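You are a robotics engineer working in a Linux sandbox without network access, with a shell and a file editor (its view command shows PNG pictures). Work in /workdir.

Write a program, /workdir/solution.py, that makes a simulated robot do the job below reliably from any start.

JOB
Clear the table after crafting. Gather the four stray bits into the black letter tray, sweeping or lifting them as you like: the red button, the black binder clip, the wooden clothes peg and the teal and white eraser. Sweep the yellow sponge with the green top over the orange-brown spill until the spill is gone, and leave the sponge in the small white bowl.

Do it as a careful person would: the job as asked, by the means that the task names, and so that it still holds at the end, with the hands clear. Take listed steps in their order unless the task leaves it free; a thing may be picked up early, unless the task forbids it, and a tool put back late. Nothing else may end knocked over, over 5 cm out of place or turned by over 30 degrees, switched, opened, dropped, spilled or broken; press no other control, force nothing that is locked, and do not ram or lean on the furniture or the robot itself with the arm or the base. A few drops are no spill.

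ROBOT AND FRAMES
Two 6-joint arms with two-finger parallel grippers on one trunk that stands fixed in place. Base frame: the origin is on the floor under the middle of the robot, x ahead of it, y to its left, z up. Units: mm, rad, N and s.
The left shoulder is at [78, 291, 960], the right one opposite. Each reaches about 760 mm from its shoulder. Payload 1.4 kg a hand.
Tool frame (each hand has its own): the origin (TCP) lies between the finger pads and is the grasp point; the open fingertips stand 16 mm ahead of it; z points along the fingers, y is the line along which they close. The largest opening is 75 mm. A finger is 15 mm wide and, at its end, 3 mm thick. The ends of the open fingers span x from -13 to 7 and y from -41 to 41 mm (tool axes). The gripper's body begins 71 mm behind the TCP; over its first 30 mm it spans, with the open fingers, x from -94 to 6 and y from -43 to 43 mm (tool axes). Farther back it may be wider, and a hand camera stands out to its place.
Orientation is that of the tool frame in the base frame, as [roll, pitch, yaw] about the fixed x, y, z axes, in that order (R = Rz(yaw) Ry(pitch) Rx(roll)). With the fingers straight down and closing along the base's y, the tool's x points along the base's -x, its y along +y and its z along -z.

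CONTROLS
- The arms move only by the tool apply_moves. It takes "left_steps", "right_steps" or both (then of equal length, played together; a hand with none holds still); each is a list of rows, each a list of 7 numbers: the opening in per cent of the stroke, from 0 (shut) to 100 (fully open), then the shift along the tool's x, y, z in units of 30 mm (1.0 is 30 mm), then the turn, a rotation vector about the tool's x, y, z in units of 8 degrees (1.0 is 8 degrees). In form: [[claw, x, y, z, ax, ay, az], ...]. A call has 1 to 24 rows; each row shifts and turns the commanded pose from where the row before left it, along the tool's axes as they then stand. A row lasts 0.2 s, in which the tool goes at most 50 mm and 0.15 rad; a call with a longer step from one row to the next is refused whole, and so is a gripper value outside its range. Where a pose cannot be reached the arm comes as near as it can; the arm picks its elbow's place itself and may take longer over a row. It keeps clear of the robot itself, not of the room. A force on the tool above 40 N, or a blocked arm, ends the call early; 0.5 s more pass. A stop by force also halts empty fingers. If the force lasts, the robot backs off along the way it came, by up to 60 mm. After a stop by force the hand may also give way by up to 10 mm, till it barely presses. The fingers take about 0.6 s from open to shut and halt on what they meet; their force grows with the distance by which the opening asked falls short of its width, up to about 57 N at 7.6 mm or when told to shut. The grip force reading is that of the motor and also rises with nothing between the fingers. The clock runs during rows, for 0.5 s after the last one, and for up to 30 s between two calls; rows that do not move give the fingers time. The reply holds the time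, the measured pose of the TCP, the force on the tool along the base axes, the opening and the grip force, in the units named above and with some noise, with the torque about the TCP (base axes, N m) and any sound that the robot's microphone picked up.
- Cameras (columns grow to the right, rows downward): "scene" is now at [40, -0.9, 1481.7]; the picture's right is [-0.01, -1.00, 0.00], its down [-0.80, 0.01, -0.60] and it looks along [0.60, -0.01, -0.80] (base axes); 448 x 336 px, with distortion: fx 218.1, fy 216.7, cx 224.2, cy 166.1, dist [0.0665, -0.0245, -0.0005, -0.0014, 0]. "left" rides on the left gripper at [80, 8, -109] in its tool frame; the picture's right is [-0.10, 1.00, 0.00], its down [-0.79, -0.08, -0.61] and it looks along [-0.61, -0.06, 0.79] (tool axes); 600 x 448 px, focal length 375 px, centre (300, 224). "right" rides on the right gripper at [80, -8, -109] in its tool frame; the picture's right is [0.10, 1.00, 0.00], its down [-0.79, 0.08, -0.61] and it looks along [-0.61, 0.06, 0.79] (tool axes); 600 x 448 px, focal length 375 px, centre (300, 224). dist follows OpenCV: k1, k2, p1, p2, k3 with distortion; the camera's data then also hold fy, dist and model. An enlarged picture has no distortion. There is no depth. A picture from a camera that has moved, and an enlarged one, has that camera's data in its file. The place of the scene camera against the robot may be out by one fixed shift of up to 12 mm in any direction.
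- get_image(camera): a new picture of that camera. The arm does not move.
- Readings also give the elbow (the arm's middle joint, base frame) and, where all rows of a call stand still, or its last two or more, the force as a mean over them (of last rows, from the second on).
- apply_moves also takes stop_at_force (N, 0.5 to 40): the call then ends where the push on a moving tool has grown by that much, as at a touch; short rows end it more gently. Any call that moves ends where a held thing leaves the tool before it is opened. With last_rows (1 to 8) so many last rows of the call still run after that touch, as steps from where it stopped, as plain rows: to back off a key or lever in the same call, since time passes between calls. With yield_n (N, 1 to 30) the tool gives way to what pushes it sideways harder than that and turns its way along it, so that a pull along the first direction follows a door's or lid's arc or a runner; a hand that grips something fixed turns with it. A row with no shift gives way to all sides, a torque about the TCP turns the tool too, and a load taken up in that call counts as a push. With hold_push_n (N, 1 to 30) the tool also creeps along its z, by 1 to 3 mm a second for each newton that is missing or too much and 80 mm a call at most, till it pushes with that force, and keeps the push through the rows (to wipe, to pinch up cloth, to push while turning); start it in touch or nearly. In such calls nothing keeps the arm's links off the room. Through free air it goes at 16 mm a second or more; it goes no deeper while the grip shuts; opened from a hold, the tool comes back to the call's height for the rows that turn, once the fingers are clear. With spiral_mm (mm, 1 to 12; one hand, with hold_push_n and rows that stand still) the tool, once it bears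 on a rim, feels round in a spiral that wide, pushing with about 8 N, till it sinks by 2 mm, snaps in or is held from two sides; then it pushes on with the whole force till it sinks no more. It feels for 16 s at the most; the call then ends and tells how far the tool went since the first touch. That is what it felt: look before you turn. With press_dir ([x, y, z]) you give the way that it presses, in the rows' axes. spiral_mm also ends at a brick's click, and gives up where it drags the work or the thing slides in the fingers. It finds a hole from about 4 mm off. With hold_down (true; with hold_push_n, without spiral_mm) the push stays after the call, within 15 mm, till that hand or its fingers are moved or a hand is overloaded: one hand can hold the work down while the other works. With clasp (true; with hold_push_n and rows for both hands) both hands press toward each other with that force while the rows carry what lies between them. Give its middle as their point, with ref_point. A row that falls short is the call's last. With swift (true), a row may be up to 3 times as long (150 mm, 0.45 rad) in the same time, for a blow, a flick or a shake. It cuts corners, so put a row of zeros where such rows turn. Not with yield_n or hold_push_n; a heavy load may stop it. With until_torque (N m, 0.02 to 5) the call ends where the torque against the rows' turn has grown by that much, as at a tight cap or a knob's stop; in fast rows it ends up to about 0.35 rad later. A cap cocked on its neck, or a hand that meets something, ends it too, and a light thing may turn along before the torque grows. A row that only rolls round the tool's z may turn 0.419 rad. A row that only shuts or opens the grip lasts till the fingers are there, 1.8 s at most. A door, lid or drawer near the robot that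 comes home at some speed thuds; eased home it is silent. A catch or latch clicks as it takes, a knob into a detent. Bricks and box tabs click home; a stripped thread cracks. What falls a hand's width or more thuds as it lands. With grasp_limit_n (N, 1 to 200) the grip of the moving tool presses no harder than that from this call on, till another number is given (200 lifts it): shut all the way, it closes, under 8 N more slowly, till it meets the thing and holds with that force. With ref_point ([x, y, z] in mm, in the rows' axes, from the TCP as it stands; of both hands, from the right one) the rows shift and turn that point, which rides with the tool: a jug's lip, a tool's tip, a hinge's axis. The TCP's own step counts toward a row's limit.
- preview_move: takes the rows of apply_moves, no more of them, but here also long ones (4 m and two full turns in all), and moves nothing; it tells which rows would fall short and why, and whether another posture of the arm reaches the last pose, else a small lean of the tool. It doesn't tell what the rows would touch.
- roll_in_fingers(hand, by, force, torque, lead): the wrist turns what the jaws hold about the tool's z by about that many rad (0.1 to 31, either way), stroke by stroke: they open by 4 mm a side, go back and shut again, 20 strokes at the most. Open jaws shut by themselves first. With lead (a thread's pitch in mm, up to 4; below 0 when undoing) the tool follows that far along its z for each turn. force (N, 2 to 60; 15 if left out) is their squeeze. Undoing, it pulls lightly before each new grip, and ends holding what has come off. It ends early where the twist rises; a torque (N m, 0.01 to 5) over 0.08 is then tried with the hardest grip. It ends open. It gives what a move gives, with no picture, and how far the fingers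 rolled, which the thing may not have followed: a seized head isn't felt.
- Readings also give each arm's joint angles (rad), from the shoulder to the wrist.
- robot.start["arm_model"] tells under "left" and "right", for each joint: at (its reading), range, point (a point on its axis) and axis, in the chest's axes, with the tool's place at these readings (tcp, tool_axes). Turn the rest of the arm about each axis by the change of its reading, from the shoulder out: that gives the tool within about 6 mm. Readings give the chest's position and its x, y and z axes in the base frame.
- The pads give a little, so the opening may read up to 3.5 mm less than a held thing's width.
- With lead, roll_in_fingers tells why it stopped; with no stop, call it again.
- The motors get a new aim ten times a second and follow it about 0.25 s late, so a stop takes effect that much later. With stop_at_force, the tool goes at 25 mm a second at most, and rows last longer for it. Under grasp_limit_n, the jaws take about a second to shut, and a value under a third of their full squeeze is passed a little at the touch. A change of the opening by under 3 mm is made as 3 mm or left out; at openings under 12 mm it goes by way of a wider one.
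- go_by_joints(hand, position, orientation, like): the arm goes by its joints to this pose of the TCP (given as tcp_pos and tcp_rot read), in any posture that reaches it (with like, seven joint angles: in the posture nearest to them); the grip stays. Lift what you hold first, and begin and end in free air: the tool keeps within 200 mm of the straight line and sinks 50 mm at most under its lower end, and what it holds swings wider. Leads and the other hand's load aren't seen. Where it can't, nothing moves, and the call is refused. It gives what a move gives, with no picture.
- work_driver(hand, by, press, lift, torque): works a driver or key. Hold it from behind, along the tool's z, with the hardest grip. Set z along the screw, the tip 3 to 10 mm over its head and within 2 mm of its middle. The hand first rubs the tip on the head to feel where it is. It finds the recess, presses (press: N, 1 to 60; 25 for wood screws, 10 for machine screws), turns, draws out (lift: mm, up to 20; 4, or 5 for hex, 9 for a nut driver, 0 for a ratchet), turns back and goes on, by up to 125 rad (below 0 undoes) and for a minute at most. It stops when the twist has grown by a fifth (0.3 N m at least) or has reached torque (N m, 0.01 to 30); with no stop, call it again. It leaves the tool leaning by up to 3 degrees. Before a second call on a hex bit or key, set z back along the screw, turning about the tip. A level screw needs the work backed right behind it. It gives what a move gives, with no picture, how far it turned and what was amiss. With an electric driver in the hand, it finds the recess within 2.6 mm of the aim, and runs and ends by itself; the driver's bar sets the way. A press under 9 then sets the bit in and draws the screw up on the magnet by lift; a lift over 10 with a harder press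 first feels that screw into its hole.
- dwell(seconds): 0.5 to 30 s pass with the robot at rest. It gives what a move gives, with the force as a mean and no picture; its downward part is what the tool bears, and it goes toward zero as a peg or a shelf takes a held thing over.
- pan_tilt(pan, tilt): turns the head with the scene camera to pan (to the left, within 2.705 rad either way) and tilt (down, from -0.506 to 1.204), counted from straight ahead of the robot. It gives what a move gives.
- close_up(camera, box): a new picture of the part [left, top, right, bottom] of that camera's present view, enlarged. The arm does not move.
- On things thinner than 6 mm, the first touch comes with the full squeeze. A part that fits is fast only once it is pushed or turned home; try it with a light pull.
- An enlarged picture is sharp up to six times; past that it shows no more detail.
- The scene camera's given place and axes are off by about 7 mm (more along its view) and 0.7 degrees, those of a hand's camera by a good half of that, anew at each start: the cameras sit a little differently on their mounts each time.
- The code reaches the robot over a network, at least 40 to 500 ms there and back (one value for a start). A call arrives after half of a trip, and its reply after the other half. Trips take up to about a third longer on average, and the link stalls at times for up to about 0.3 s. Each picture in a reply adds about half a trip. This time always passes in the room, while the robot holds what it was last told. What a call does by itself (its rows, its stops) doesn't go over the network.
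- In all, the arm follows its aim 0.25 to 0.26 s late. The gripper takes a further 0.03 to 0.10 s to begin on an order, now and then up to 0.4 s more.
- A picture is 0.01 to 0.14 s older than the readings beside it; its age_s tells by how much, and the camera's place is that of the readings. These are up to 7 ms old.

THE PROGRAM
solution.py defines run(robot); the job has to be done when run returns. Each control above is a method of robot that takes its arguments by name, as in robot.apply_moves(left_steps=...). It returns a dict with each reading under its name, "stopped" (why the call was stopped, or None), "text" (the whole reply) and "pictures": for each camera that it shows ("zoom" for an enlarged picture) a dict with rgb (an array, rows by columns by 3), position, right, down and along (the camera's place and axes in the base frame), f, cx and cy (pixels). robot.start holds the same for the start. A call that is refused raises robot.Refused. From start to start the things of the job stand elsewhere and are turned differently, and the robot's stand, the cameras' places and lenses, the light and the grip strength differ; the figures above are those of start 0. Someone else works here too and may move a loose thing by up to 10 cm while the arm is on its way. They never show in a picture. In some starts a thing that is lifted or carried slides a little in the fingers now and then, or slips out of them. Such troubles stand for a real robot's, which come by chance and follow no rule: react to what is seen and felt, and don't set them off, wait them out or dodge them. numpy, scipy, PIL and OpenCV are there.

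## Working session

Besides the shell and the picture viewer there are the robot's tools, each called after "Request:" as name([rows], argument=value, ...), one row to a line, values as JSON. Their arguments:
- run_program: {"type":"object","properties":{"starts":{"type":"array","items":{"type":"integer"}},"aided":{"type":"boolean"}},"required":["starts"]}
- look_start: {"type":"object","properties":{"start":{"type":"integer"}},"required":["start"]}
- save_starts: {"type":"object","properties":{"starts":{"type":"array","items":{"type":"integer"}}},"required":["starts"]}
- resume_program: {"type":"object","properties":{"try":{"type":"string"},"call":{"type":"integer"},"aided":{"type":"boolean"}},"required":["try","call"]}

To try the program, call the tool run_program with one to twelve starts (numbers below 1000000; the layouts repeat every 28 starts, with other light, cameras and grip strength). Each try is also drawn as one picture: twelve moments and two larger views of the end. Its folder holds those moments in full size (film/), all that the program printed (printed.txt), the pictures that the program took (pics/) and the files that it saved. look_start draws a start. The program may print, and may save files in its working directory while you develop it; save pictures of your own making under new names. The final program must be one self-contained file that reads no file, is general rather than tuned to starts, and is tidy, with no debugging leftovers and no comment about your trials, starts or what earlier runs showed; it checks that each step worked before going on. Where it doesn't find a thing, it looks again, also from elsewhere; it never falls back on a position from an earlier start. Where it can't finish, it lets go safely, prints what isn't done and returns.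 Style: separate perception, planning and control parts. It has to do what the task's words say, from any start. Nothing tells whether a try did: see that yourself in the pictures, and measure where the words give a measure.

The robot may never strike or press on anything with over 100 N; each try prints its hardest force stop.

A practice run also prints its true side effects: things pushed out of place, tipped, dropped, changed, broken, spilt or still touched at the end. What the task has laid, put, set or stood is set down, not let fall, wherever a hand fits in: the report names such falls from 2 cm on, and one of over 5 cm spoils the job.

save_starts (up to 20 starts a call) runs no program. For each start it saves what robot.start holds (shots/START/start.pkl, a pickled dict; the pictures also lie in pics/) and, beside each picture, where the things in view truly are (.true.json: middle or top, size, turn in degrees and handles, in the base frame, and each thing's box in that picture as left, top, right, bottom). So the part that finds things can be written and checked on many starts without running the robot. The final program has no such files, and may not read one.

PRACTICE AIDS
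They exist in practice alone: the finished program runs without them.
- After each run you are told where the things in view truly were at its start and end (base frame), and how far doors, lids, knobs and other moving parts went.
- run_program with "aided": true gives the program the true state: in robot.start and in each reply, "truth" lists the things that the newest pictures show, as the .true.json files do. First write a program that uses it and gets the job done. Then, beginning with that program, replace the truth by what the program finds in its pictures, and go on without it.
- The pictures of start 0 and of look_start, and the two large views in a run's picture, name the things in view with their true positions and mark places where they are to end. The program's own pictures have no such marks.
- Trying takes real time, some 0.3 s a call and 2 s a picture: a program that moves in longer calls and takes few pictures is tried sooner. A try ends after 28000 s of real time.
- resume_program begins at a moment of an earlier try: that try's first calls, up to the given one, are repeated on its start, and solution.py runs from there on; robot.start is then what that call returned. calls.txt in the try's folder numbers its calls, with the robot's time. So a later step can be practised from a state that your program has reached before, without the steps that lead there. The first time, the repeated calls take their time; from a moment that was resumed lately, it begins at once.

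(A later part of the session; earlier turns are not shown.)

```bash
cd /workdir/dev; cat p1_base.py p2_see.py
```

```text
"""Clear the craft table: four stray bits into the letter tray, wipe the spill, sponge into the bowl.

Geometry    rotations, arm kinematics, and the shapes of the things and of the hand
Perception  finds outlines by colour, fits the shapes to them, and calibrates arms and cameras
Planning    picks viewing poses, grasps, places in the tray and wiping strokes
Control     turns planned poses into guarded moves
Job         the steps of the task, each checked before the next begins

Units are mm, rad and N. Poses are (position, rotation matrix) in the calibrated base frame.
"""
from contextlib import suppress
from dataclasses import dataclass, replace
from functools import cached_property
from itertools import cycle, product

import cv2
import numpy as np
from scipy.optimize import least_squares
from scipy.spatial.transform import Rotation

# ======================================================================================
# Geometry
# ======================================================================================

TABLE_Z = 760.0                      # the calibration takes up any difference to the real height
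UP = np.array([0.0, 0.0, 1.0])
DOWN = np.diag([-1.0, 1.0, -1.0])    # tool axes with the fingers straight down
TIP = 16.0                           # the fingertips stand this far ahead of the TCP
STROKE = 75.0
WALL = 3.0                           # thickness of the walls and floors of tray and bowl
SIDES = ("left", "right")


def turn(vector):
    return Rotation.from_rotvec(vector).as_matrix()


def turn_vector(matrix):
    return Rotation.from_matrix(matrix).as_rotvec()


def turn_z(angle):
    c, s = np.cos(angle), np.sin(angle)
    zero, one = np.zeros_like(c), np.ones_like(c)
    return np.moveaxis(np.array([[c, -s, zero], [s, c, zero], [zero, zero, one]]), (0, 1), (-2, -1))


def heading(angle):
    return np.stack([np.cos(angle), np.sin(angle), np.zeros_like(angle)], axis=-1)


def wrap(angle):
    return (angle + np.pi) % (2 * np.pi) - np.pi


def square_up(matrix):
    return Rotation.from_matrix(matrix).as_matrix()


def placed(points, pose):
    """Tool-frame points in the base frame, for one pose or many."""
    return points @ pose[1].swapaxes(-1, -2) + pose[0][..., None, :]


def combinations(*choices):
    return [grid.ravel() for grid in np.meshgrid(*choices, indexing="ij")]


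def oblong(half_x, half_y, radius, middle=0.0):
    """Plan of a rectangle with rounded corners; a circle if the radius is as large as the halves."""
    angles = (np.arange(24) + 0.5) * np.pi / 12
    rim = np.c_[np.cos(angles), np.sin(angles)]
    return np.sign(rim) * [half_x - radius, half_y - radius] + radius * rim + [middle, 0.0]


def mirrored(half_plan):
    half_plan = np.array(half_plan, float)
    return np.r_[half_plan, half_plan[::-1] * [1, -1]]


def prism(plan, bottom, top):
    return np.r_[np.c_[plan, np.full(len(plan), bottom)], np.c_[plan, np.full(len(plan), top)]]


@dataclass(frozen=True, eq=False)
class Shape:
    """A thing at rest, with x along its length and z up from the surface below it."""
    colour: str               # the colour class that its outline is made of
    coloured: np.ndarray      # corners of the part that has this colour
    size: tuple               # length, width and height of the whole thing
    marks: np.ndarray = None  # points on its other parts, which tell its ends apart
    hold: float = 0.0         # x of the best place for the fingers
    sleeve: bool = False      # the colour covers the top and the long sides, but not the ends

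    @property
    def radius(self):
        """Of the corners in plan: things as wide as long are round."""
        return self.size[1] / 2 if self.size[0] == self.size[1] else 3.0

    @property
    def body(self):
        return prism(oblong(self.size[0] / 2, self.size[1] / 2, self.radius), 0.0, self.size[2])

    def toppled(self, taper=0.0, hold=0.0):
        """The same thing fallen on its side; a wedge that widens by the angle `taper` lies on its flank."""
        length, width, height = self.size
        rotation = turn([0.0, taper, 0.0]) @ turn([np.pi / 2, 0.0, 0.0])
        shift = np.array([0.0, height / 2, 0.5 - (self.coloured @ rotation.T)[:, 2].min()])
        marks = None if self.marks is None else self.marks @ rotation.T + shift
        return Shape(self.colour, self.coloured @ rotation.T + shift, (length, height, width), marks, hold, self.sleeve)

    def corners_seen_from(self, eye):
        """Corners of the coloured outline for one or many eye points in the shape's own axes."""
        corners = np.broadcast_to(self.coloured, eye.shape[:-1] + self.coloured.shape).copy()
        if self.sleeve:
            facing = eye[..., None, 1] * np.sign(self.coloured[:, 1]) > self.size[1] / 2 + 0.08 * eye[..., 2:]
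            corners[..., 2] = np.where(facing, corners[..., 2], self.coloured[:, 2].max())
        return corners


CLIP_WIRES = np.array([(x, side * (8.0 - 0.37 * x), 12.5 + level * (6.4 + 0.05 * x))
                       for x in np.arange(0.0, -15.0, -2.0) for side in (-1, 1) for level in (-1, 1)])
ERASER_WHITE_END = np.array([(x, y, z) for x in (14.0, 20.0, 26.0) for y in (-5.0, 5.0) for z in (9.0, 12.0)])
CLIP = Shape("black", prism(mirrored([(20.0, 0.8), (3.5, 6.8)]), 0, 25), (40, 26, 25), CLIP_WIRES,
             hold=-12.0)        # by the ends of its handles, since its wedge shoots out of the fingers
PEG = Shape("wood", prism(mirrored([(36, 2.7), (30, 5.6), (-36, 9.0)]), 0, 10), (72, 17, 10), hold=4.0)
ERASER = Shape("teal", prism(oblong(19.2, 11.2, 0.5, -10.3), 0.5, 12.2), (62, 22, 12), ERASER_WHITE_END, sleeve=True)
SPONGE = Shape("sponge", prism(oblong(45, 30, 7), 1.5, 31), (90, 60, 32))
SHAPES = {      # the ways in which each thing can lie, the usual one first
    "button": (Shape("red", prism(oblong(10.8, 10.8, 10.8), 0.6, 3.4), (22, 22, 4)),),
    "clip": (CLIP, CLIP.toppled(0.35, hold=9.0)),
    "peg": (PEG, PEG.toppled(0.05)),
    "eraser": (ERASER, ERASER.toppled()),
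    "sponge": (SPONGE, SPONGE.toppled()),
    "bowl": (Shape("white", prism(oblong(54.3, 54.3, 54.3), 44, 45.5), (110, 110, 46)),),
    "tray": (Shape("dark", prism(oblong(150, 110, 5), 0, 65), (300, 220, 65)),),
}
BITS = ("button", "clip", "peg", "eraser")


@dataclass
class Thing:
    """Where a thing is: x, y and yaw of its shape, which stands on the height `floor`."""
    name: str
    shape: Shape
    place: np.ndarray
    floor: float = TABLE_Z
    sure: bool = False        # a hand's camera has seen its whole outline

    @property
    def foot(self):
        return np.r_[self.place[:2], self.floor]

    @property
    def middle(self):
        return self.foot + UP * self.shape.size[2] / 2

    @property
    def yaw(self):
        return self.place[2]

    def to_base(self, points):
        return points @ turn_z(self.yaw).T + self.foot

    def to_own(self, points):
        return (points - self.foot) @ turn_z(self.yaw)

    def corners_seen_from(self, eye):
        return self.to_base(self.shape.corners_seen_from(self.to_own(eye)))

    def beside(self, points):
        """How far points lie outside the thing's plan (below zero: inside)."""
        beyond = np.abs(self.to_own(points)[..., :2]) - np.array(self.shape.size[:2]) / 2 + self.shape.radius
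        return np.linalg.norm(np.maximum(beyond, 0), axis=-1) + np.minimum(beyond.max(axis=-1), 0) - self.shape.radius

    def way_from(self, point):
        """The direction that leads the thing away from a point, square to the side that faces it."""
        own = self.to_own(point) * (1, 1, 0)
        if self.shape.size[0] != self.shape.size[1]:
            own[np.argmin(np.abs(own[:2]) - np.array(self.shape.size[:2]) / 2)] = 0.0
        return -turn_z(self.yaw) @ own / np.linalg.norm(own)

    def distance(self, points, from_inside=False):
        """Signed distance of points to the thing as a solid, or to its walls from the inside."""
        flat = -self.beside(points) - WALL if from_inside else self.beside(points)
        above = points[..., 2] - self.floor - self.shape.size[2]
        return np.hypot(np.maximum(flat, 0), np.maximum(above, 0)) + np.minimum(np.maximum(flat, above), 0)


def finger_corners(gap, side):
    """Corners of one finger in the tool frame: a wedge that grows from the tip toward the body."""
    sections = ((0.0, -4.0, 3.0), (66.0, -94.0, 22.0), (87.0, -94.0, 22.0))
    return np.array([(x, side * (gap / 2 + y), TIP - back) for back, heel, thickness in sections
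                     for x in (heel, 7.0) for y in (0.0, thickness)])


def tip_corners(gap):
    corners = np.r_[finger_corners(gap, -1), finger_corners(gap, 1)]
    return corners[corners[:, 2] == TIP]


HAND_BODY = prism(oblong(50.0, 62.0, 1.0, -44.0), -140.0, -63.0)
HAND_CAMERA = prism(oblong(45.0, 28.0, 1.0, 55.0), -150.0, -92.0)
TRUNK = np.array([160.0, 470.0, 1030.0])      # the robot's body lies within this x, this y to either side and this z


class Kinematics:
    """One arm. The calibration adds offsets to the joint readings and a shift to the whole arm."""
    USED = [0, 1, 3, 4, 5, 6]
    LIMIT_MARGIN = 0.06
    STRAIGHTEST_ELBOW = 0.6

    def __init__(self, start, side):
        model = start["arm_model"][side]
        chest, axes = np.array(start["chest position"]), np.array(start["chest axes"])
        self.home = np.array(model["at"])[self.USED]
        self.points = np.array(model["point"])[self.USED] @ axes + chest
        self.axes = np.array(model["axis"])[self.USED] @ axes
        self.axes /= np.linalg.norm(self.axes, axis=1, keepdims=True)
        self.tcp = np.array(model["tcp"]) @ axes + chest
        self.tool = square_up((np.array(model["tool_axes"]) @ axes).T)
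        self.range = np.array(model["range"])[self.USED]
        self.low, self.high = self.range[:, 0] + self.LIMIT_MARGIN, self.range[:, 1] - self.LIMIT_MARGIN
        self.low[2] = self.STRAIGHTEST_ELBOW
        self.offsets, self.shift = np.zeros(6), np.zeros(3)

    def _steps(self, joints):
        return turn((self.axes * (joints - self.home)[..., None]).reshape(-1, 3)).reshape(joints.shape + (3, 3))

    def read_pose(self, joints):
        """The pose that the robot reports for these joint readings (one set or many)."""
        steps = self._steps(np.asarray(joints))
        position, rotation = self.tcp, self.tool
        for k in range(5, -1, -1):
            step = steps[..., k, :, :]
            position = (step @ (position - self.points[k])[..., None])[..., 0] + self.points[k]
            rotation = step @ rotation
        return position, rotation

    def true_pose(self, joints):
        position, rotation = self.read_pose(joints + self.offsets)
        return position + self.shift, rotation

    def skeleton(self, joints):
        """Where the six joints truly are."""
        steps, points = self._steps(joints + self.offsets), self.points.copy()
        for k in range(4, -1, -1):
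            points[k + 1:] = (points[k + 1:] - self.points[k]) @ steps[k].T + self.points[k]
        return points + self.shift

    def joints_of_reading(self, pose, near):
        return self._solve(self.read_pose, pose, np.asarray(near, float), -np.inf, np.inf)[0]

    def reach(self, pose, within=0.3):
        """Joint readings that bring the tool truly to a pose (one or many), and whether they get there."""
        azimuth = self.azimuth(pose[0])
        yaw = np.arctan2(-pose[1][..., 0, 1], pose[1][..., 1, 1])
        sense = np.sign(self.axes[0, 2])
        guess = np.stack(np.broadcast_arrays(sense * azimuth, 0.6, 1.4, 1.0, np.pi / 2,
                                             sense * wrap(azimuth - yaw)), axis=-1)
        joints, misses = self._solve(self.true_pose, pose, guess, self.low, self.high)
        corners = placed(np.r_[HAND_BODY[::6], HAND_CAMERA[::6]], self.read_pose(joints))
        return joints, (misses < within) & (np.abs(corners) > TRUNK - within).any(axis=-1).all(axis=-1)

    def azimuth(self, point):
        return np.arctan2(point[..., 1] - self.points[0, 1], point[..., 0] - self.points[0, 0])

    @staticmethod
    def _solve(forward, pose, joints, low, high):
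        lever, nudge = 200.0, 1e-4
        wanted, wanted_axes = pose[0][..., None, :], pose[1][..., None, :, :]
        step = 0.0
        for _ in range(16):
            joints = np.clip(joints + step, low, high)
            positions, axes = forward(joints[..., None, :] + np.r_[np.zeros((1, 6)), nudge * np.eye(6)])
            twists = np.cross(axes, wanted_axes, axis=-2).sum(axis=-1) / 2
            errors = np.concatenate([wanted - positions, lever * twists], axis=-1)
            misses = np.linalg.norm(errors[..., 0, :], axis=-1)
            if misses.max() < 0.02:
                break
            slopes = (errors[..., :1, :] - errors[..., 1:, :]) / nudge
            step = np.linalg.solve(slopes @ slopes.swapaxes(-1, -2) + 10 * np.eye(6),
                                   slopes @ errors[..., 0, :, None])[..., 0]
            step /= np.maximum(1.0, np.abs(step).max(axis=-1, keepdims=True) / 0.5)
        return joints, misses


# ======================================================================================
# Perception
# ======================================================================================

WORK_AREA = ((230.0, 800.0), (-640.0, 600.0))     # the part of the room that is searched
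OUTLINE_WAYS = heading(np.arange(24) * np.pi / 12)[:, :2]
FINGERTIP_APEX = (4.8, 1.7)     # its x, and its y beyond the finger's inner face, as the hand camera sees it


def bounds(points, margin):
    return tuple((points[:, k].min() - margin, points[:, k].max() + margin) for k in (0, 1))


def around(thing, margin):
    return bounds(thing.to_base(thing.shape.body), margin)


def camera_pose(picture):
    return np.array(picture["position"]), square_up(np.c_[picture["right"], picture["down"], picture["along"]])


@dataclass(eq=False)
class View:
    """An undistorted picture, with the readings that tell where it was taken from."""
    source: str                    # "scene", "left" or "right"
    rgb: np.ndarray
    missing: np.ndarray            # where it has no picture
    focal: float
    centre: np.ndarray
    read_pose: tuple               # of the camera, as reported
    joints: dict                   # readings of both arms
    gaps: dict

    def rays(self, pixels):
        """Camera-frame rays (z = 1) through these pixel indices."""
        flat = (np.asarray(pixels, float) + 0.5 - self.centre) / self.focal
        return np.concatenate([flat, np.ones(flat.shape[:-1] + (1,))], axis=-1)

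    def pixels(self, in_camera):
        return self.focal * in_camera[..., :2] / np.maximum(in_camera[..., 2:], 10.0) + self.centre - 0.5

    def hull_mask(self, in_camera, grow=0):
        mask = np.zeros(self.rgb.shape[:2], np.uint8)
        if (in_camera[:, 2] > 10).any():
            hull = cv2.convexHull(np.round(self.pixels(in_camera)).astype(np.int32))
            cv2.fillConvexPoly(mask, hull, 1)
            if grow:
< truncated lines 335-616 >
...ge is seen over the bowl's mouth, where it can only rest in the bowl."""
        patches = self.patches(self.classes["sponge"] & ~self.blind, 3.0, least=200)
        height = bowl.floor + bowl.shape.size[2] + 12.0
        return any(np.mean(bowl.beside(self.on_plane(patch, height)) < 3.0) > 0.7 for patch in patches)

    def remains(self, spill):
        """The points in and around a spill's place that are still tinted, or None if it is not in view."""
        low, high = spill.min(axis=0) - 30.0, spill.max(axis=0) + 30.0
        grid = np.stack(np.broadcast_arrays(np.arange(low[0], high[0], 2.0)[:, None],
                                            np.arange(low[1], high[1], 2.0), TABLE_Z), axis=-1)
        covered = grown(self.blind | self.tray | ~self.table, 3)
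        if self.sample(covered, spill).mean() > 0.03:
            return None
        colours = self.sample(self.relative, grid)
        seen = (~self.sample(covered, grid) & (colours.mean(axis=2) > 0.45)).astype(np.float32)
        tints = (colours[..., 0] - colours[..., 2]) / colours.mean(axis=2)
        tints = cv2.GaussianBlur(tints * seen, (0, 0), 1.5) / (cv2.GaussianBlur(seen, (0, 0), 1.5) + 1e-6)
        return grid[(seen > 0) & (tints > np.percentile(tints[seen > 0], 40) + 0.04)]

    def find_spill(self, things):
        """The points of the largest brown puddle on the open table, or None. Unlike wood, it is evenly dim."""
        mask = self.classes["brown"] & self.table & ~self.blind & ~self.tray
        for thing in things:
            mask &= ~self.view.hull_mask(self.to_camera(thing.to_base(thing.shape.body)), grow=3)
        puddles, border = [], grown(self.blind | ~self.table, 2)
        for patch in self.patches(mask, 3.0):
            points, pixels = self.on_plane(patch, TABLE_Z), (patch[:, 1], patch[:, 0])
            (_, sides, _) = cv2.minAreaRect(points[:, :2].astype(np.float32))
            whole = len(patch) > 0.7 * cv2.contourArea(cv2.convexHull(np.int32(patch))) and not border[pixels].any()
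            even = np.median(self.light[pixels]) < 1.0 and self.light[pixels].std() < 0.09
            if whole and even and 25.0 < min(sides) and max(sides) < 140.0:
                puddles.append(points)
        return max(puddles, key=len, default=None)

    def front_edge(self):
        """x of the table's front edge: where the wooden floor gives way to the table."""
        across = np.arange(-450.0, 451.0, 15.0)
        ahead = np.arange(*WORK_AREA[0], 1.0)
        grid = np.stack(np.broadcast_arrays(ahead[:, None], across, TABLE_Z), axis=-1)
        bare = (np.abs(self.sample(self.relative, grid) - 1).max(axis=2) < 0.2).mean(axis=1)
        return ahead[np.argmax(bare > 0.6 * bare.max())]

    def bare_spots(self):
        """Points of the table with nothing on it for the span of an open hand around them."""
        plain = (np.abs(self.relative - 1).max(axis=2) < 0.2) & self.table & ~self.blind
        ahead, across = (np.arange(*limits, 2.0) for limits in WORK_AREA)
        grid = np.stack(np.broadcast_arrays(ahead[:, None], across, TABLE_Z), axis=-1)
        return grid[::8, ::8][~grown(~self.sample(plain, grid), 28)[::8, ::8]]

    def fingertip(self, expected):
        """The pixel of a fingertip's apex near the expected one, if it stands out from the table."""
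        half = round(0.075 * self.view.focal)
        left, top = np.round(expected).astype(int) - half
        window = self.light[max(top, 0):top + 2 * half, max(left, 0):left + 2 * half]
        if window.shape != (2 * half,) * 2:
            return None
        window = cv2.resize(window, None, fx=4, fy=4)
        background = window[:3 * half]
        dark = window < (np.median(background) + np.percentile(window, 10)) / 2
        count, labels = cv2.connectedComponents(dark.astype(np.uint8))
        if count < 2 or not dark[-1].any() or np.percentile(background, 30) < 0.6:
            return None
        rows, columns = np.nonzero(labels == np.bincount(labels[-1][dark[-1]]).argmax())
        below = rows - rows.min()
        if rows.min() < 8 or np.ptp(columns[below < 1.2 * half]) > 3.0 * half:
            return None
        return np.array([columns[below < 0.25 * half].mean() + 0.5, rows.min()]) / 4 + (left - 0.5, top - 0.5)


@dataclass(eq=False)
class Landmark:
    """A thing that stayed in one place while it was seen from several sides."""
    thing: Thing
    sightings: list


class Calibration:
    """Least-squares estimate of the errors of both arms and all cameras, from all that was seen."""
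    ARM_SPREAD = np.r_[np.radians([2.5] * 6), [15.0] * 3, [3.0] * 3, np.radians([0.5] * 3)]
    SPREAD = {"scene": np.r_[[9.0] * 3, np.radians([0.8] * 3)], "left": ARM_SPREAD, "right": ARM_SPREAD}

    def __init__(self, start):
        self.arms = {side: Kinematics(start, side) for side in SIDES}
        self.mounts = {}
        for side, arm in self.arms.items():
            position, axes = camera_pose(start["pictures"][side])
            self.mounts[side] = (arm.tool.T @ (position - arm.tcp), arm.tool.T @ axes)
        self.errors = {source: np.zeros(len(spread)) for source, spread in self.SPREAD.items()}
        self.settled = False
        self.landmarks = {side: [] for side in SIDES}
        self.fingertips = {side: [] for side in SIDES}
        self.touches = {side: [] for side in SIDES}      # joint readings with the open fingers on the table

    def start_over(self, side, landmarks):
        """Forgets what was learnt about one arm."""
        self.landmarks[side], self.fingertips[side], self.touches[side] = landmarks, [], []
        self.errors[side] = np.zeros(len(self.ARM_SPREAD))
        self.arms[side].offsets, self.arms[side].shift = np.zeros(6), np.zeros(3)

    def joints_at_picture(self, side, picture, near):
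        position, axes = camera_pose(picture)
        tool = axes @ self.mounts[side][1].T
        return self.arms[side].joints_of_reading((position - tool @ self.mounts[side][0], tool), near)

    def mount(self, side):
        """Pose of a hand's camera in its tool frame."""
        position, axes = self.mounts[side]
        return position + self.errors[side][9:12], axes @ turn(self.errors[side][12:])

    def from_tool(self, side, points):
        position, axes = self.mount(side)
        return (points - position) @ axes

    def cameras(self, source, views):
        if source == "scene":
            positions, axes = (np.array(part) for part in zip(*(view.read_pose for view in views)))
            return positions + self.errors[source][:3], axes @ turn(self.errors[source][3:])
        positions, tools = self.arms[source].true_pose(np.array([view.joints[source] for view in views]))
        position, axes = self.mount(source)
        return positions + tools @ position, tools @ axes

    def camera(self, view):
        positions, axes = self.cameras(view.source, [view])
        return positions[0], axes[0]

    def solve(self):
        marks = self.landmarks["left"] + self.landmarks["right"]
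        groups = {source: [(mark.thing, sighting) for mark in marks for sighting in mark.sightings
                           if sighting.view.source == source] for source in self.SPREAD}
        spread = np.concatenate(list(self.SPREAD.values()) + [(10.0, 10.0, 0.2)] * len(marks))
        first = np.concatenate(list(self.errors.values()) + [mark.thing.place for mark in marks])

        def misses(scaled):
            *errors, places = np.split(first + scaled * spread, np.cumsum([len(s) for s in self.SPREAD.values()]))
            self.errors = dict(zip(self.SPREAD, errors))
            for side, arm in self.arms.items():
                arm.offsets, arm.shift = self.errors[side][:6], self.errors[side][6:9]
            for mark, place in zip(marks, places.reshape(-1, 3)):
                mark.thing.place = place
            parts = [self.errors[source] / self.SPREAD[source] for source in self.SPREAD] + [0.01 * scaled]
            parts += [self.outline_misses(source, group) for source, group in groups.items() if group]
            parts += [self.fingertip_misses(side) for side in SIDES if self.fingertips[side]]
            return np.concatenate(parts + [self.touch_misses(side) for side in SIDES if self.touches[side]])

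        misses(least_squares(misses, np.zeros(len(first)), max_nfev=25, ftol=1e-4).x)

    def outline_misses(self, source, group):
        """Outlines against the shapes; single bad extents, and bad sightings as a whole, count less."""
        rows = []
        for (thing, sighting), position, axes in zip(group, *self.cameras(source, [s.view for _, s in group])):
            in_camera = (thing.corners_seen_from(position) - position) @ axes
            spread = 0.6 + 1.2 * sighting.depth / sighting.view.focal + 0.008 * thing.shape.size[0]
            off = (outline_extents(in_camera) - sighting.extents) * in_camera[0, 2] / spread
            rows.append((off - 0.5 * off[sighting.trusted].mean()) * sighting.trusted)
        rows = np.array(rows)
        rows /= (1 + (rows / 1.5) ** 2) ** 0.25
        size = (rows ** 2).mean(axis=1, keepdims=True) + 1e-9
        return (rows * np.sqrt(np.log1p(size) / size)).ravel()

    def fingertip_misses(self, side):
        """Fingertips must project to where they were seen."""
        points, rays = (np.array(part) for part in zip(*self.fingertips[side]))
        in_camera = self.from_tool(side, points)
        return np.arcsinh((in_camera - rays * in_camera[:, 2:])[:, :2].ravel() / 0.5)

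    def touch_misses(self, side):
        """Fingertips must be at the table's height where they were felt to touch it."""
        tips = placed(tip_corners(STROKE), self.arms[side].true_pose(np.array(self.touches[side])))
        return (tips[..., 2].min(axis=1) - TABLE_Z) / 0.6

    def note_touch(self, side, joints):
        self.touches[side].append(joints)
        self.solve()


class Observer:
    """Keeps the newest known place of each thing on the table."""

    def __init__(self, start):
        self.calibration = Calibration(start)
        self.things = {}
        self.table_edge = WORK_AREA[0][0]
        self.bare_spots = np.zeros((0, 3))

    def study(self, view):
        sure = self.calibration.settled or view.source == "scene"
        camera = self.calibration.camera(view)
        return Study(view, camera, self.table_edge, self.robot_mask(view, camera, 0.01 if sure else 0.035),
                     self.things.get("tray"), 0.02 if sure else 0.1)

    def robot_mask(self, view, camera, margin):
        """The part of a view that the robot's own hands and arms cover."""
        cube = prism(mirrored([(45.0, 45.0), (-45.0, 45.0)]), -45.0, 45.0)
        solids = []
        for side in SIDES if view.source == "scene" else (view.source,):
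            arm = self.calibration.arms[side]
            position, tool = arm.true_pose(view.joints[side])
            parts = [finger_corners(view.gaps[side], -1), finger_corners(view.gaps[side], 1), HAND_BODY]
            if view.source == "scene":
                parts.append(HAND_CAMERA)
                joints = arm.skeleton(view.joints[side])
                solids += [np.r_[a + cube, b + cube] for a, b in zip(joints, joints[1:])]
            solids += [part @ tool.T + position for part in parts]
        grow = round(view.focal * margin)
        return np.any([view.hull_mask((solid - camera[0]) @ camera[1], grow) for solid in solids], axis=0)

    def note_table(self, view):
        """Records the table's front edge and bare spots, and the tray, which all further study builds on."""
        self.table_edge = WORK_AREA[0][0]
        self.table_edge = self.study(view).front_edge()
        study = self.study(view)
        self.bare_spots = study.bare_spots()
        self.note(study, ["tray"])
        self.follow(study, "tray")

    def note_bearings(self, study, landmarks):
        """Refines the calibration by a hand camera's view of its own fingertips and of landmarks."""
        side, gap = study.view.source, study.view.gaps[study.view.source]
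        for finger in (-1, 1):
            point = np.array([FINGERTIP_APEX[0], finger * (gap / 2 + FINGERTIP_APEX[1]), TIP])
            pixel = study.fingertip(study.view.pixels(self.calibration.from_tool(side, point)))
            if pixel is not None:
                self.calibration.fingertips[side].append((point, study.view.rays(pixel)))
        for name, landmark in landmarks.items():
            sighting = self.sight(study, name)
            if sighting and sighting.trusted.sum() >= 18:
                landmark.sightings.append(sighting)
        self.calibration.solve()

    def sight(self, study, name):
        """The likeliest sighting of a thing: a good fit, wholly in view, near its last place."""
        known = self.things.get(name)

        def moved(sighting):
            return 100.0 if known is None else np.linalg.norm(sighting.thing.foot - known.foot)

        sightings = study.find(name, known)
        if name in BITS:
            larger = [self.things[other] for other in ("sponge", "bowl") if other in self.things]
            sightings = [s for s in sightings if all(other.beside(s.thing.foot) > 15.0 for other in larger)]
        if name == "sponge" and "bowl" in self.things:
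            bowl = self.things["bowl"]
            on_bowl = study.find(name, known, floor=bowl.floor + bowl.shape.size[2] - WALL)
            sightings = ([s for s in sightings if bowl.beside(s.thing.foot) > 0.0]
                         + [replace(s, doubt=s.doubt / 2)       # since it may lie aslant there
                            for s in on_bowl if bowl.beside(s.thing.foot) < 0.0])
        sightings = [s for s in sightings if s.doubt < (1.5 if moved(s) < 25.0 else 1.0 - 0.05 * np.sum(~s.trusted))]
        return min(sightings, key=lambda s: s.doubt + 0.03 * np.sum(~s.trusted) + moved(s) / 300, default=None)

    def note(self, study, names, least_trusted=11):
        """Records the places of those of these things that the view shows, and returns their sightings."""
        sightings = {name: self.sight(study, name) for name in names}
        sightings = {name: s for name, s in sightings.items() if s and s.trusted.sum() >= least_trusted}
        self.things.update({name: sighting.thing for name, sighting in sightings.items()})
        return sightings

    def refine(self, study, names):
        """Corrects the places of those of these things that show wholly and about where they were."""
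        for name in names:
            sighting = self.sight(study, name)
            if sighting and sighting.thing.sure and self.things[name].beside(sighting.thing.foot) < 10.0:
                self.things[name] = sighting.thing

    def follow(self, study, name):
        """Follows the tray or the bowl by its edges; false if it is not near its last place."""
        thing = study.follow(self.things[name]) if name in self.things else None
        if thing is not None:
            self.things[name] = thing
        return thing is not None
```

```bash
cd /workdir/dev; sed -n 45,335p p2_see.py
```

```text
        mask = np.zeros(self.rgb.shape[:2], np.uint8)
        if (in_camera[:, 2] > 10).any():
            hull = cv2.convexHull(np.round(self.pixels(in_camera)).astype(np.int32))
            cv2.fillConvexPoly(mask, hull, 1)
            if grow:
                cv2.polylines(mask, [hull], True, 1, 2 * grow)
        return mask > 0


def stitched(pictures):
    """Joins enlargements taken from one camera pose: the picture, its gaps, its focal length and centre."""
    focal = max(picture["f"] for picture in pictures)
    corners = np.array([(np.array(corner) - (p["cx"], p["cy"])) * focal / p["f"]
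                        for p in pictures for corner in ((0, 0), p["rgb"].shape[1::-1])])
    centre = -corners.min(axis=0)
    size = tuple(int(side) for side in np.ptp(corners, axis=0))
    total, weight = np.zeros(size[::-1] + (3,), np.float32), np.full(size[::-1], 1e-6, np.float32)
    for p in pictures:
        scale = focal / p["f"]
        warp = np.c_[scale * np.eye(2), centre - 0.5 + scale * (0.5 - np.array([p["cx"], p["cy"]]))]
        share = np.pad(np.ones(np.array(p["rgb"].shape[:2]) - 2, np.uint8), 1)
        share = cv2.warpAffine(cv2.distanceTransform(share, cv2.DIST_L2, 3) + 1e-3, warp, size)
        total += share[..., None] * cv2.warpAffine(p["rgb"], warp, size, borderMode=cv2.BORDER_REPLICATE)
        weight += share
    return total / weight[..., None], weight < 1e-4, focal, centre


def grown(mask, pixels):
    kernel = cv2.getStructuringElement(cv2.MORPH_ELLIPSE, (2 * pixels + 1,) * 2)
    return cv2.dilate(mask.astype(np.uint8), kernel) > 0


def relative_to_table(rgb, bare):
    """Divides a picture by a smooth fit of the table's own colour, which cancels light and cast."""
    rgb = cv2.GaussianBlur(rgb.astype(np.float32), (0, 0), 0.7) + 1.0
    rows, columns = np.mgrid[0:rgb.shape[0], 0:rgb.shape[1]].astype(np.float32)
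    u, v = columns / rgb.shape[1] - 0.5, rows / rgb.shape[0] - 0.5
    terms = np.stack([np.ones_like(u), u, v, u * u, u * v, v * v], axis=-1)
    if bare.sum() < 2000:
        bare = np.ones_like(bare)
    samples, sample_terms = np.log(rgb[bare][::23]), terms[bare][::23]
    light = samples.mean(axis=1)
    typical = np.median(samples[light > np.percentile(light, 80) - 0.5], axis=0)
    weights = np.zeros((6, 3))
    for _ in range(3):
        off = samples - typical - sample_terms @ weights
        plain = (np.ptp(off, axis=1) < 0.12) & (np.abs(off.mean(axis=1)) < 0.25)
        used = sample_terms[plain]
        weights = np.linalg.solve(used.T @ used + (1 + 0.002 * len(used)) * np.eye(6),
                                  used.T @ (samples[plain] - typical))
    return rgb / np.exp(typical + np.clip(terms @ weights, -0.4, 0.4)).astype(np.float32)


def colour_classes(relative, bit_pixels):
    """Masks by colour. Black is judged against the surroundings of patches up to `bit_pixels` wide.

    Since black borders on shadow, it comes in three depths.
    """
    light = relative.mean(axis=2)
    nearby = cv2.morphologyEx(light, cv2.MORPH_CLOSE, np.ones((bit_pixels, bit_pixels)))
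    shade = np.where(np.ptp(relative, axis=2) < 0.13, light / np.minimum(nearby, 0.9), 1.0)
    r, g, b = np.moveaxis(relative / (light[..., None] + 0.05), 2, 0)
    lit = light > 0.22
    return {
        "red": lit & (r - g > 0.4) & (g - b < 0.3 * (r - g)),
        "wood": lit & (r - b > 0.3) & (r - g > 0.05) & (g - b > 0.45 * (r - g)),
        "teal": lit & ((g + b) / 2 - r > np.where(light > 0.8, 0.15, 0.27)) & (b > g - 0.25),
        "sponge": (light > 0.12) & (g - b > 0.2) & (r - g < 0.42 * (g - b)),
        "white": (light > 1.17) & (np.abs(r - b) < 0.4) & (np.abs(r - g) < 0.2),
        "black": shade < 0.56, "deeper black": shade < 0.44, "deepest black": shade < 0.33,
        "dark": (light < 0.45) & (r - b < 0.9),
        "brown": lit & (r - b > 0.4) & (r - g > 0.36 * (r - b)) & (r - g < 0.75 * (r - b)),
    }


@dataclass(eq=False)
class Sighting:
    """The outline of a thing in one view, as its farthest extent in each of OUTLINE_WAYS."""
    view: View
    thing: Thing
    extents: np.ndarray
    trusted: np.ndarray       # False where something hides that end of the outline
    depth: float
    doubt: float              # about 1 for the worst fit that passes as this thing

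    def shift_from(self, other):
        """About how far the outline has moved since another sighting from the same camera pose."""
        shifts = np.abs(self.extents - other.extents)[self.trusted & other.trusted]
        return np.percentile(shifts, 70) * self.depth if len(shifts) else np.inf


def outline_extents(in_camera):
    return (in_camera[..., :2] / in_camera[..., 2:] @ OUTLINE_WAYS.T).max(axis=-2)


class Study:
    """Finds things in one view, given the camera's pose and what is known to be in the way."""

    def __init__(self, view, camera, table_edge, robot_mask, tray, slack):
        self.view, self.slack = view, slack
        self.position, self.axes = camera
        height, width = view.rgb.shape[:2]
        pixels = np.stack(np.meshgrid(np.arange(width), np.arange(height)), axis=-1)
        self.ground = self.on_plane(pixels, TABLE_Z)
        x, y = self.ground[..., 0], self.ground[..., 1]
        self.table = (x > table_edge) & (x < WORK_AREA[0][1]) & (y > WORK_AREA[1][0]) & (y < WORK_AREA[1][1])
        self.blind = np.pad(np.zeros((height - 2, width - 2), bool), 1, constant_values=True)
        self.blind |= robot_mask | view.missing
        self.tray = self.tray_floor = np.zeros_like(self.blind)
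        if tray is not None:
            brim = self.on_plane(pixels, TABLE_Z + tray.shape.size[2])
            self.tray_floor = np.maximum(tray.beside(self.ground), tray.beside(brim)) < -12.0
            corners = self.to_camera(tray.to_base(tray.shape.coloured))
            self.tray = view.hull_mask(corners, grow=int(1 + view.focal * slack / 4))
        self.relative = relative_to_table(view.rgb, self.table & ~self.blind & ~self.tray)
        self.light = self.relative.mean(axis=2)
        self.bit_pixels = int(50 * view.focal / (self.position[2] - TABLE_Z)) | 1
        self.classes = colour_classes(self.relative, self.bit_pixels)

    def to_camera(self, points):
        return (points - self.position) @ self.axes

    def on_plane(self, pixels, z):
        rays = self.view.rays(pixels) @ self.axes.T
        return self.position + rays * ((z - self.position[2]) / np.minimum(rays[..., 2:], -0.05))

    def sample(self, image, points):
        columns, rows = np.moveaxis(np.round(self.view.pixels(self.to_camera(points))).astype(int), -1, 0)
        return image[np.clip(rows, 0, image.shape[0] - 1), np.clip(columns, 0, image.shape[1] - 1)]

    def patches(self, mask, bridge, least=25):
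        """Pixel lists of the connected patches of a mask, with gaps up to `bridge` mm closed."""
        distance = np.linalg.norm(self.ground[mask] - self.position, axis=1) if mask.any() else [300.0]
        reach = max(1, round(bridge / 2 * self.view.focal / np.median(distance)))
        count, labels = cv2.connectedComponents(grown(mask, reach).astype(np.uint8))
        owner = labels[rows, columns]
        return [np.c_[columns, rows][owner == k] for k in np.nonzero(np.bincount(owner, minlength=count) >= least)[0]]

    def find(self, name, known, floor=TABLE_Z):
        """Sightings of a thing in all patches of its colour, however doubtful; `known` is where it was, or None."""
        colour = SHAPES[name][0].colour
        beyond = {"clip": self.tray | ~self.table, "peg": self.tray | ~self.table, "button": self.tray,
                  "eraser": self.tray, "tray": ~self.table, "bowl": grown(self.classes["sponge"], 2)}
        hidden = self.blind | beyond.get(name, False)
        masks = [mask & ~hidden for label, mask in self.classes.items() if label.endswith(colour)]
        if name == "tray":
            masks = [cv2.morphologyEx(mask.astype(np.uint8), cv2.MORPH_OPEN, np.ones((2, 2))) > 0 for mask in masks]
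        hidden = grown(hidden, 2)
        fits = [self.fit(Thing(name, shape, np.zeros(3), floor), patch, hidden, known)
                for mask in masks for patch in self.patches(mask, 3.0) for shape in SHAPES[name]]
        return [fit for fit in fits if fit and (name not in BITS or self.stands_free(fit.thing))]

    def fit(self, thing, patch, hidden, known):
        """Fits a thing's shape to a patch: for every yaw the best position, then the best yaw."""
        shape = thing.shape
        reach = self.view.rays(patch)[:, :2] @ OUTLINE_WAYS.T
        extents = reach.max(axis=0) + 0.3 / self.view.focal
        at_end = reach > extents - 1.0 / self.view.focal
        trusted = ~(at_end & hidden[patch[:, 1], patch[:, 0], None]).any(axis=0)
        spot = self.on_plane(patch.mean(axis=0), thing.floor + shape.coloured[:, 2].mean())
        depth = self.to_camera(spot)[2]
        span = (extents[:12] + extents[12:]).max() * depth / np.linalg.norm(np.ptp(shape.coloured, axis=0))
        if trusted.sum() < 11 or not 0.4 < span < 1.5 or not self.table[tuple(patch.mean(axis=0).astype(int)[::-1])]:
            return None

        yaws = np.radians(np.arange(0.0, 360.0, 1.5))
        turned = turn_z(yaws).transpose(0, 2, 1)
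        corners = shape.corners_seen_from(turned @ (self.position - spot)) @ turned
        feet = np.c_[spot[:2] - corners.mean(axis=1)[:, :2], np.full(len(yaws), thing.floor)]
        near = self.to_camera(spot + np.array([[0, 0, 0], [1, 0, 0], [0, 1, 0]]))
        shifts = OUTLINE_WAYS @ (near[1:, :2] / near[1:, 2:] - near[0, :2] / near[0, 2]).T * depth
        radii = (extents + np.roll(extents, 12)) / 2 * depth
        slopes = np.c_[shifts, radii, np.ones(24)]      # by x, y, scale and a blurred rim
        priors = np.diag(2 / np.array([50.0, 50.0, self.slack, 0.6 * depth / self.view.focal]) ** 2)
        weights = np.tile(trusted.astype(float), (len(yaws), 1))
        for _ in range(4):
            misses = (extents - outline_extents(self.to_camera(corners + feet[:, None]))) * depth
            normal = np.einsum("yk,ki,kj->yij", weights, slopes, slopes) + priors
            steps = np.linalg.solve(normal, ((weights * misses) @ slopes)[..., None])[..., 0]
            feet[:, :2] += steps[:, :2]
            misses -= steps @ slopes.T
            weights = trusted / (1 + (misses / (0.7 + 0.01 * shape.size[0])) ** 2)
        misfits = np.abs(misses[:, trusted]).mean(axis=1) + 0.15 * np.abs(steps[:, 3])
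        doubts = misfits / (0.9 + 0.02 * shape.size[0]) + 0.15 * (shape is not SHAPES[thing.name][0])
        if shape.marks is not None:
            doubts += self.lack_of_marks(shape, shape.marks @ turned + feet[:, None])
        if shape.colour == "black":         # a shadow is never as dark
            doubts += 4.0 * max(np.percentile(self.light[patch[:, 1], patch[:, 0]], 20) - 0.18, 0.0)
        if known is not None and known.sure and known.beside(spot) < 5.0:
            doubts += 0.25 * ((np.cos(yaws - known.yaw) < 0.0) | (shape is not known.shape))
        best = np.argmin(doubts)
        sure = self.view.source != "scene" and trusted.sum() >= 22
        thing = replace(thing, place=np.r_[feet[best, :2], yaws[best]], sure=sure)
        return Sighting(self.view, thing, extents, trusted, depth, doubts[best])

    def hides(self, thing):
        return self.sample(self.blind | self.tray, thing.to_base(thing.shape.coloured)).mean() > 0.3

    def stands_free(self, thing):
        """Whether bare table shows around a thing, as it does not around a part of something larger."""
        length, width, height = thing.shape.size
        ring = thing.to_base(prism(oblong(length / 2 + 12, width / 2 + 12, width / 2 + 12), 0.0, height))
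        colours = self.sample(self.relative, ring)[~self.sample(self.blind | self.tray | ~self.table, ring)]
        light = colours.mean(axis=1)
        return np.sum((np.ptp(colours, axis=1) < 0.13) & (light > 0.55) & (light < 1.25)) > 0.5 * len(light)

    @cached_property
    def contrast(self):
        """Brightness against the surroundings, which is the same in light and in shadow."""
        levels = np.clip(self.light * 200, 0, 255).astype(np.uint8)
        return self.light * 200 / (cv2.medianBlur(levels, min(self.bit_pixels, 151)) + 2.0)

    @cached_property
    def thin_lines(self):
        smooth = cv2.medianBlur(np.clip(self.light * 128, 0, 255).astype(np.uint8), 11) / 128
        lines = np.minimum(np.abs(self.light - smooth), 0.15) * ~(self.blind | self.classes["black"])
        return cv2.GaussianBlur(cv2.dilate(lines, np.ones((3, 3))), (0, 0), 1.0)

    def lack_of_marks(self, shape, marks):
        """For each trial pose, how little shows of the eraser's white end or of the clip's wires."""
        if shape.sleeve:
            return 0.4 * (1.3 - np.minimum(self.sample(self.contrast, marks), 1.5).mean(axis=1))
        return 5.0 * (0.08 - self.sample(self.thin_lines, marks).mean(axis=1))

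    def follow(self, thing):
        """The tray or the bowl near its last place, told by its edges alone, as when much of it is hidden; or None."""
        return self.find_walls(thing) if thing.name == "tray" else self.find_rim(thing)

    def find_rim(self, bowl):
        pitch, reach = 1.5, 75
        steps = pitch * np.arange(-reach - 42, reach + 43)
        grid = bowl.foot + np.stack(np.broadcast_arrays(steps[:, None], steps, bowl.shape.size[2] - 1.0), axis=-1)
        hidden = self.sample(self.blind | grown(self.classes["sponge"], 1), grid)
        light = np.where(hidden, np.nan, self.sample(np.minimum(self.light, 1.5), grid))

        def around_all(radius, way):
            row, column = np.round(42 + radius * way[:2] / pitch).astype(int)
            return light[row:row + 2 * reach + 1, column:column + 2 * reach + 1]

        votes = 0.0
        for way in heading(np.arange(48) * np.pi / 24):
            rim = np.fmax(around_all(52.5, way), around_all(54.0, way))
            votes += np.nan_to_num(np.clip((rim - around_all(58.0, way)) / 0.2, -1.0, 1.0) * (rim > 0.9)) / 48
        best = np.array(np.unravel_index(np.argmax(votes), votes.shape))
        return replace(bowl, place=bowl.place + np.r_[pitch * (best - reach), 0.0]) if votes.max() > 0.3 else None

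    def find_walls(self, tray):
        length, width, height = tray.shape.size
        normals = np.repeat(heading(np.arange(4) * np.pi / 2), 12, axis=0)
        along = np.tile(np.linspace(-0.45, 0.45, 12), 4)[:, None]
        walls = (normals / 2 + np.cross(UP, normals) * along) * (length, width, 0.0)
        darkness = cv2.GaussianBlur(np.clip((0.62 - self.light) / 0.25, 0.0, 1.0), (0, 0), 1.0)
        darkness[self.blind] = np.nan
        for pitch, count in ((7.0, 16), (2.5, 4), (1.0, 4)):
            steps = pitch * np.arange(-count, count + 1)
            places = tray.place + np.stack(combinations(steps, steps, steps[::2] / 250.0), axis=1)
            turned = turn_z(places[:, 2]).transpose(0, 2, 1)
            points = walls @ turned + (places * (1, 1, 0) + UP * TABLE_Z)[:, None]
            outward = normals @ turned * (1.5 + 0.7 * pitch)
            facing = np.sum((self.position - points) * outward, axis=-1) > 0.0     # these walls show their foot
            points[..., 2] += height * ~facing
            contrast = self.sample(darkness, points - outward) - self.sample(darkness, points + outward)
            votes = np.mean(np.nan_to_num(contrast) * np.where(facing, 0.5, 1.0), axis=1)
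            shifts = np.linalg.norm(places[:, :2] - tray.place[:2], axis=1)
            tray = replace(tray, place=places[np.argmax(votes - 0.0004 * shifts)])
        return tray if votes.max() > 0.15 else None

    def in_tray(self, name):
        """Whether a patch of a bit's colour, and of about its size, lies on the tray's floor."""
        shape = SHAPES[name][0]
        mask, bridge = (self.glints(), 16.0) if shape is CLIP else (self.classes[shape.colour], 3.0)
        for patch in self.patches(mask & self.tray_floor & ~self.blind, bridge):
            (_, sides, _) = cv2.minAreaRect(self.on_plane(patch, TABLE_Z)[:, :2].astype(np.float32))
            if 0.4 < max(sides) / shape.size[0] < 1.5 and min(sides) > 0.5 * shape.size[1]:
                return True
        return False

    def glints(self):
        """Colourless spots that stand out from the tray's floor, as the clip's wires do."""
        glints = (self.contrast > 1.4) & self.tray_floor
        _, labels = cv2.connectedComponents(grown(glints, 2).astype(np.uint8))
        coloured = self.classes["red"] | self.classes["wood"] | self.classes["teal"]
        return glints & ~np.isin(labels, labels[coloured | ~self.tray_floor | self.blind])

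    def sponge_in(self, bowl):
        """Whether most of the sponge is seen over the bowl's mouth, where it can only rest in the bowl."""
        patches = self.patches(self.classes["sponge"] & ~self.blind, 3.0, least=200)
        height = bowl.floor + bowl.shape.size[2] + 12.0
        return any(np.mean(bowl.beside(self.on_plane(patch, height)) < 3.0) > 0.7 for patch in patches)
```

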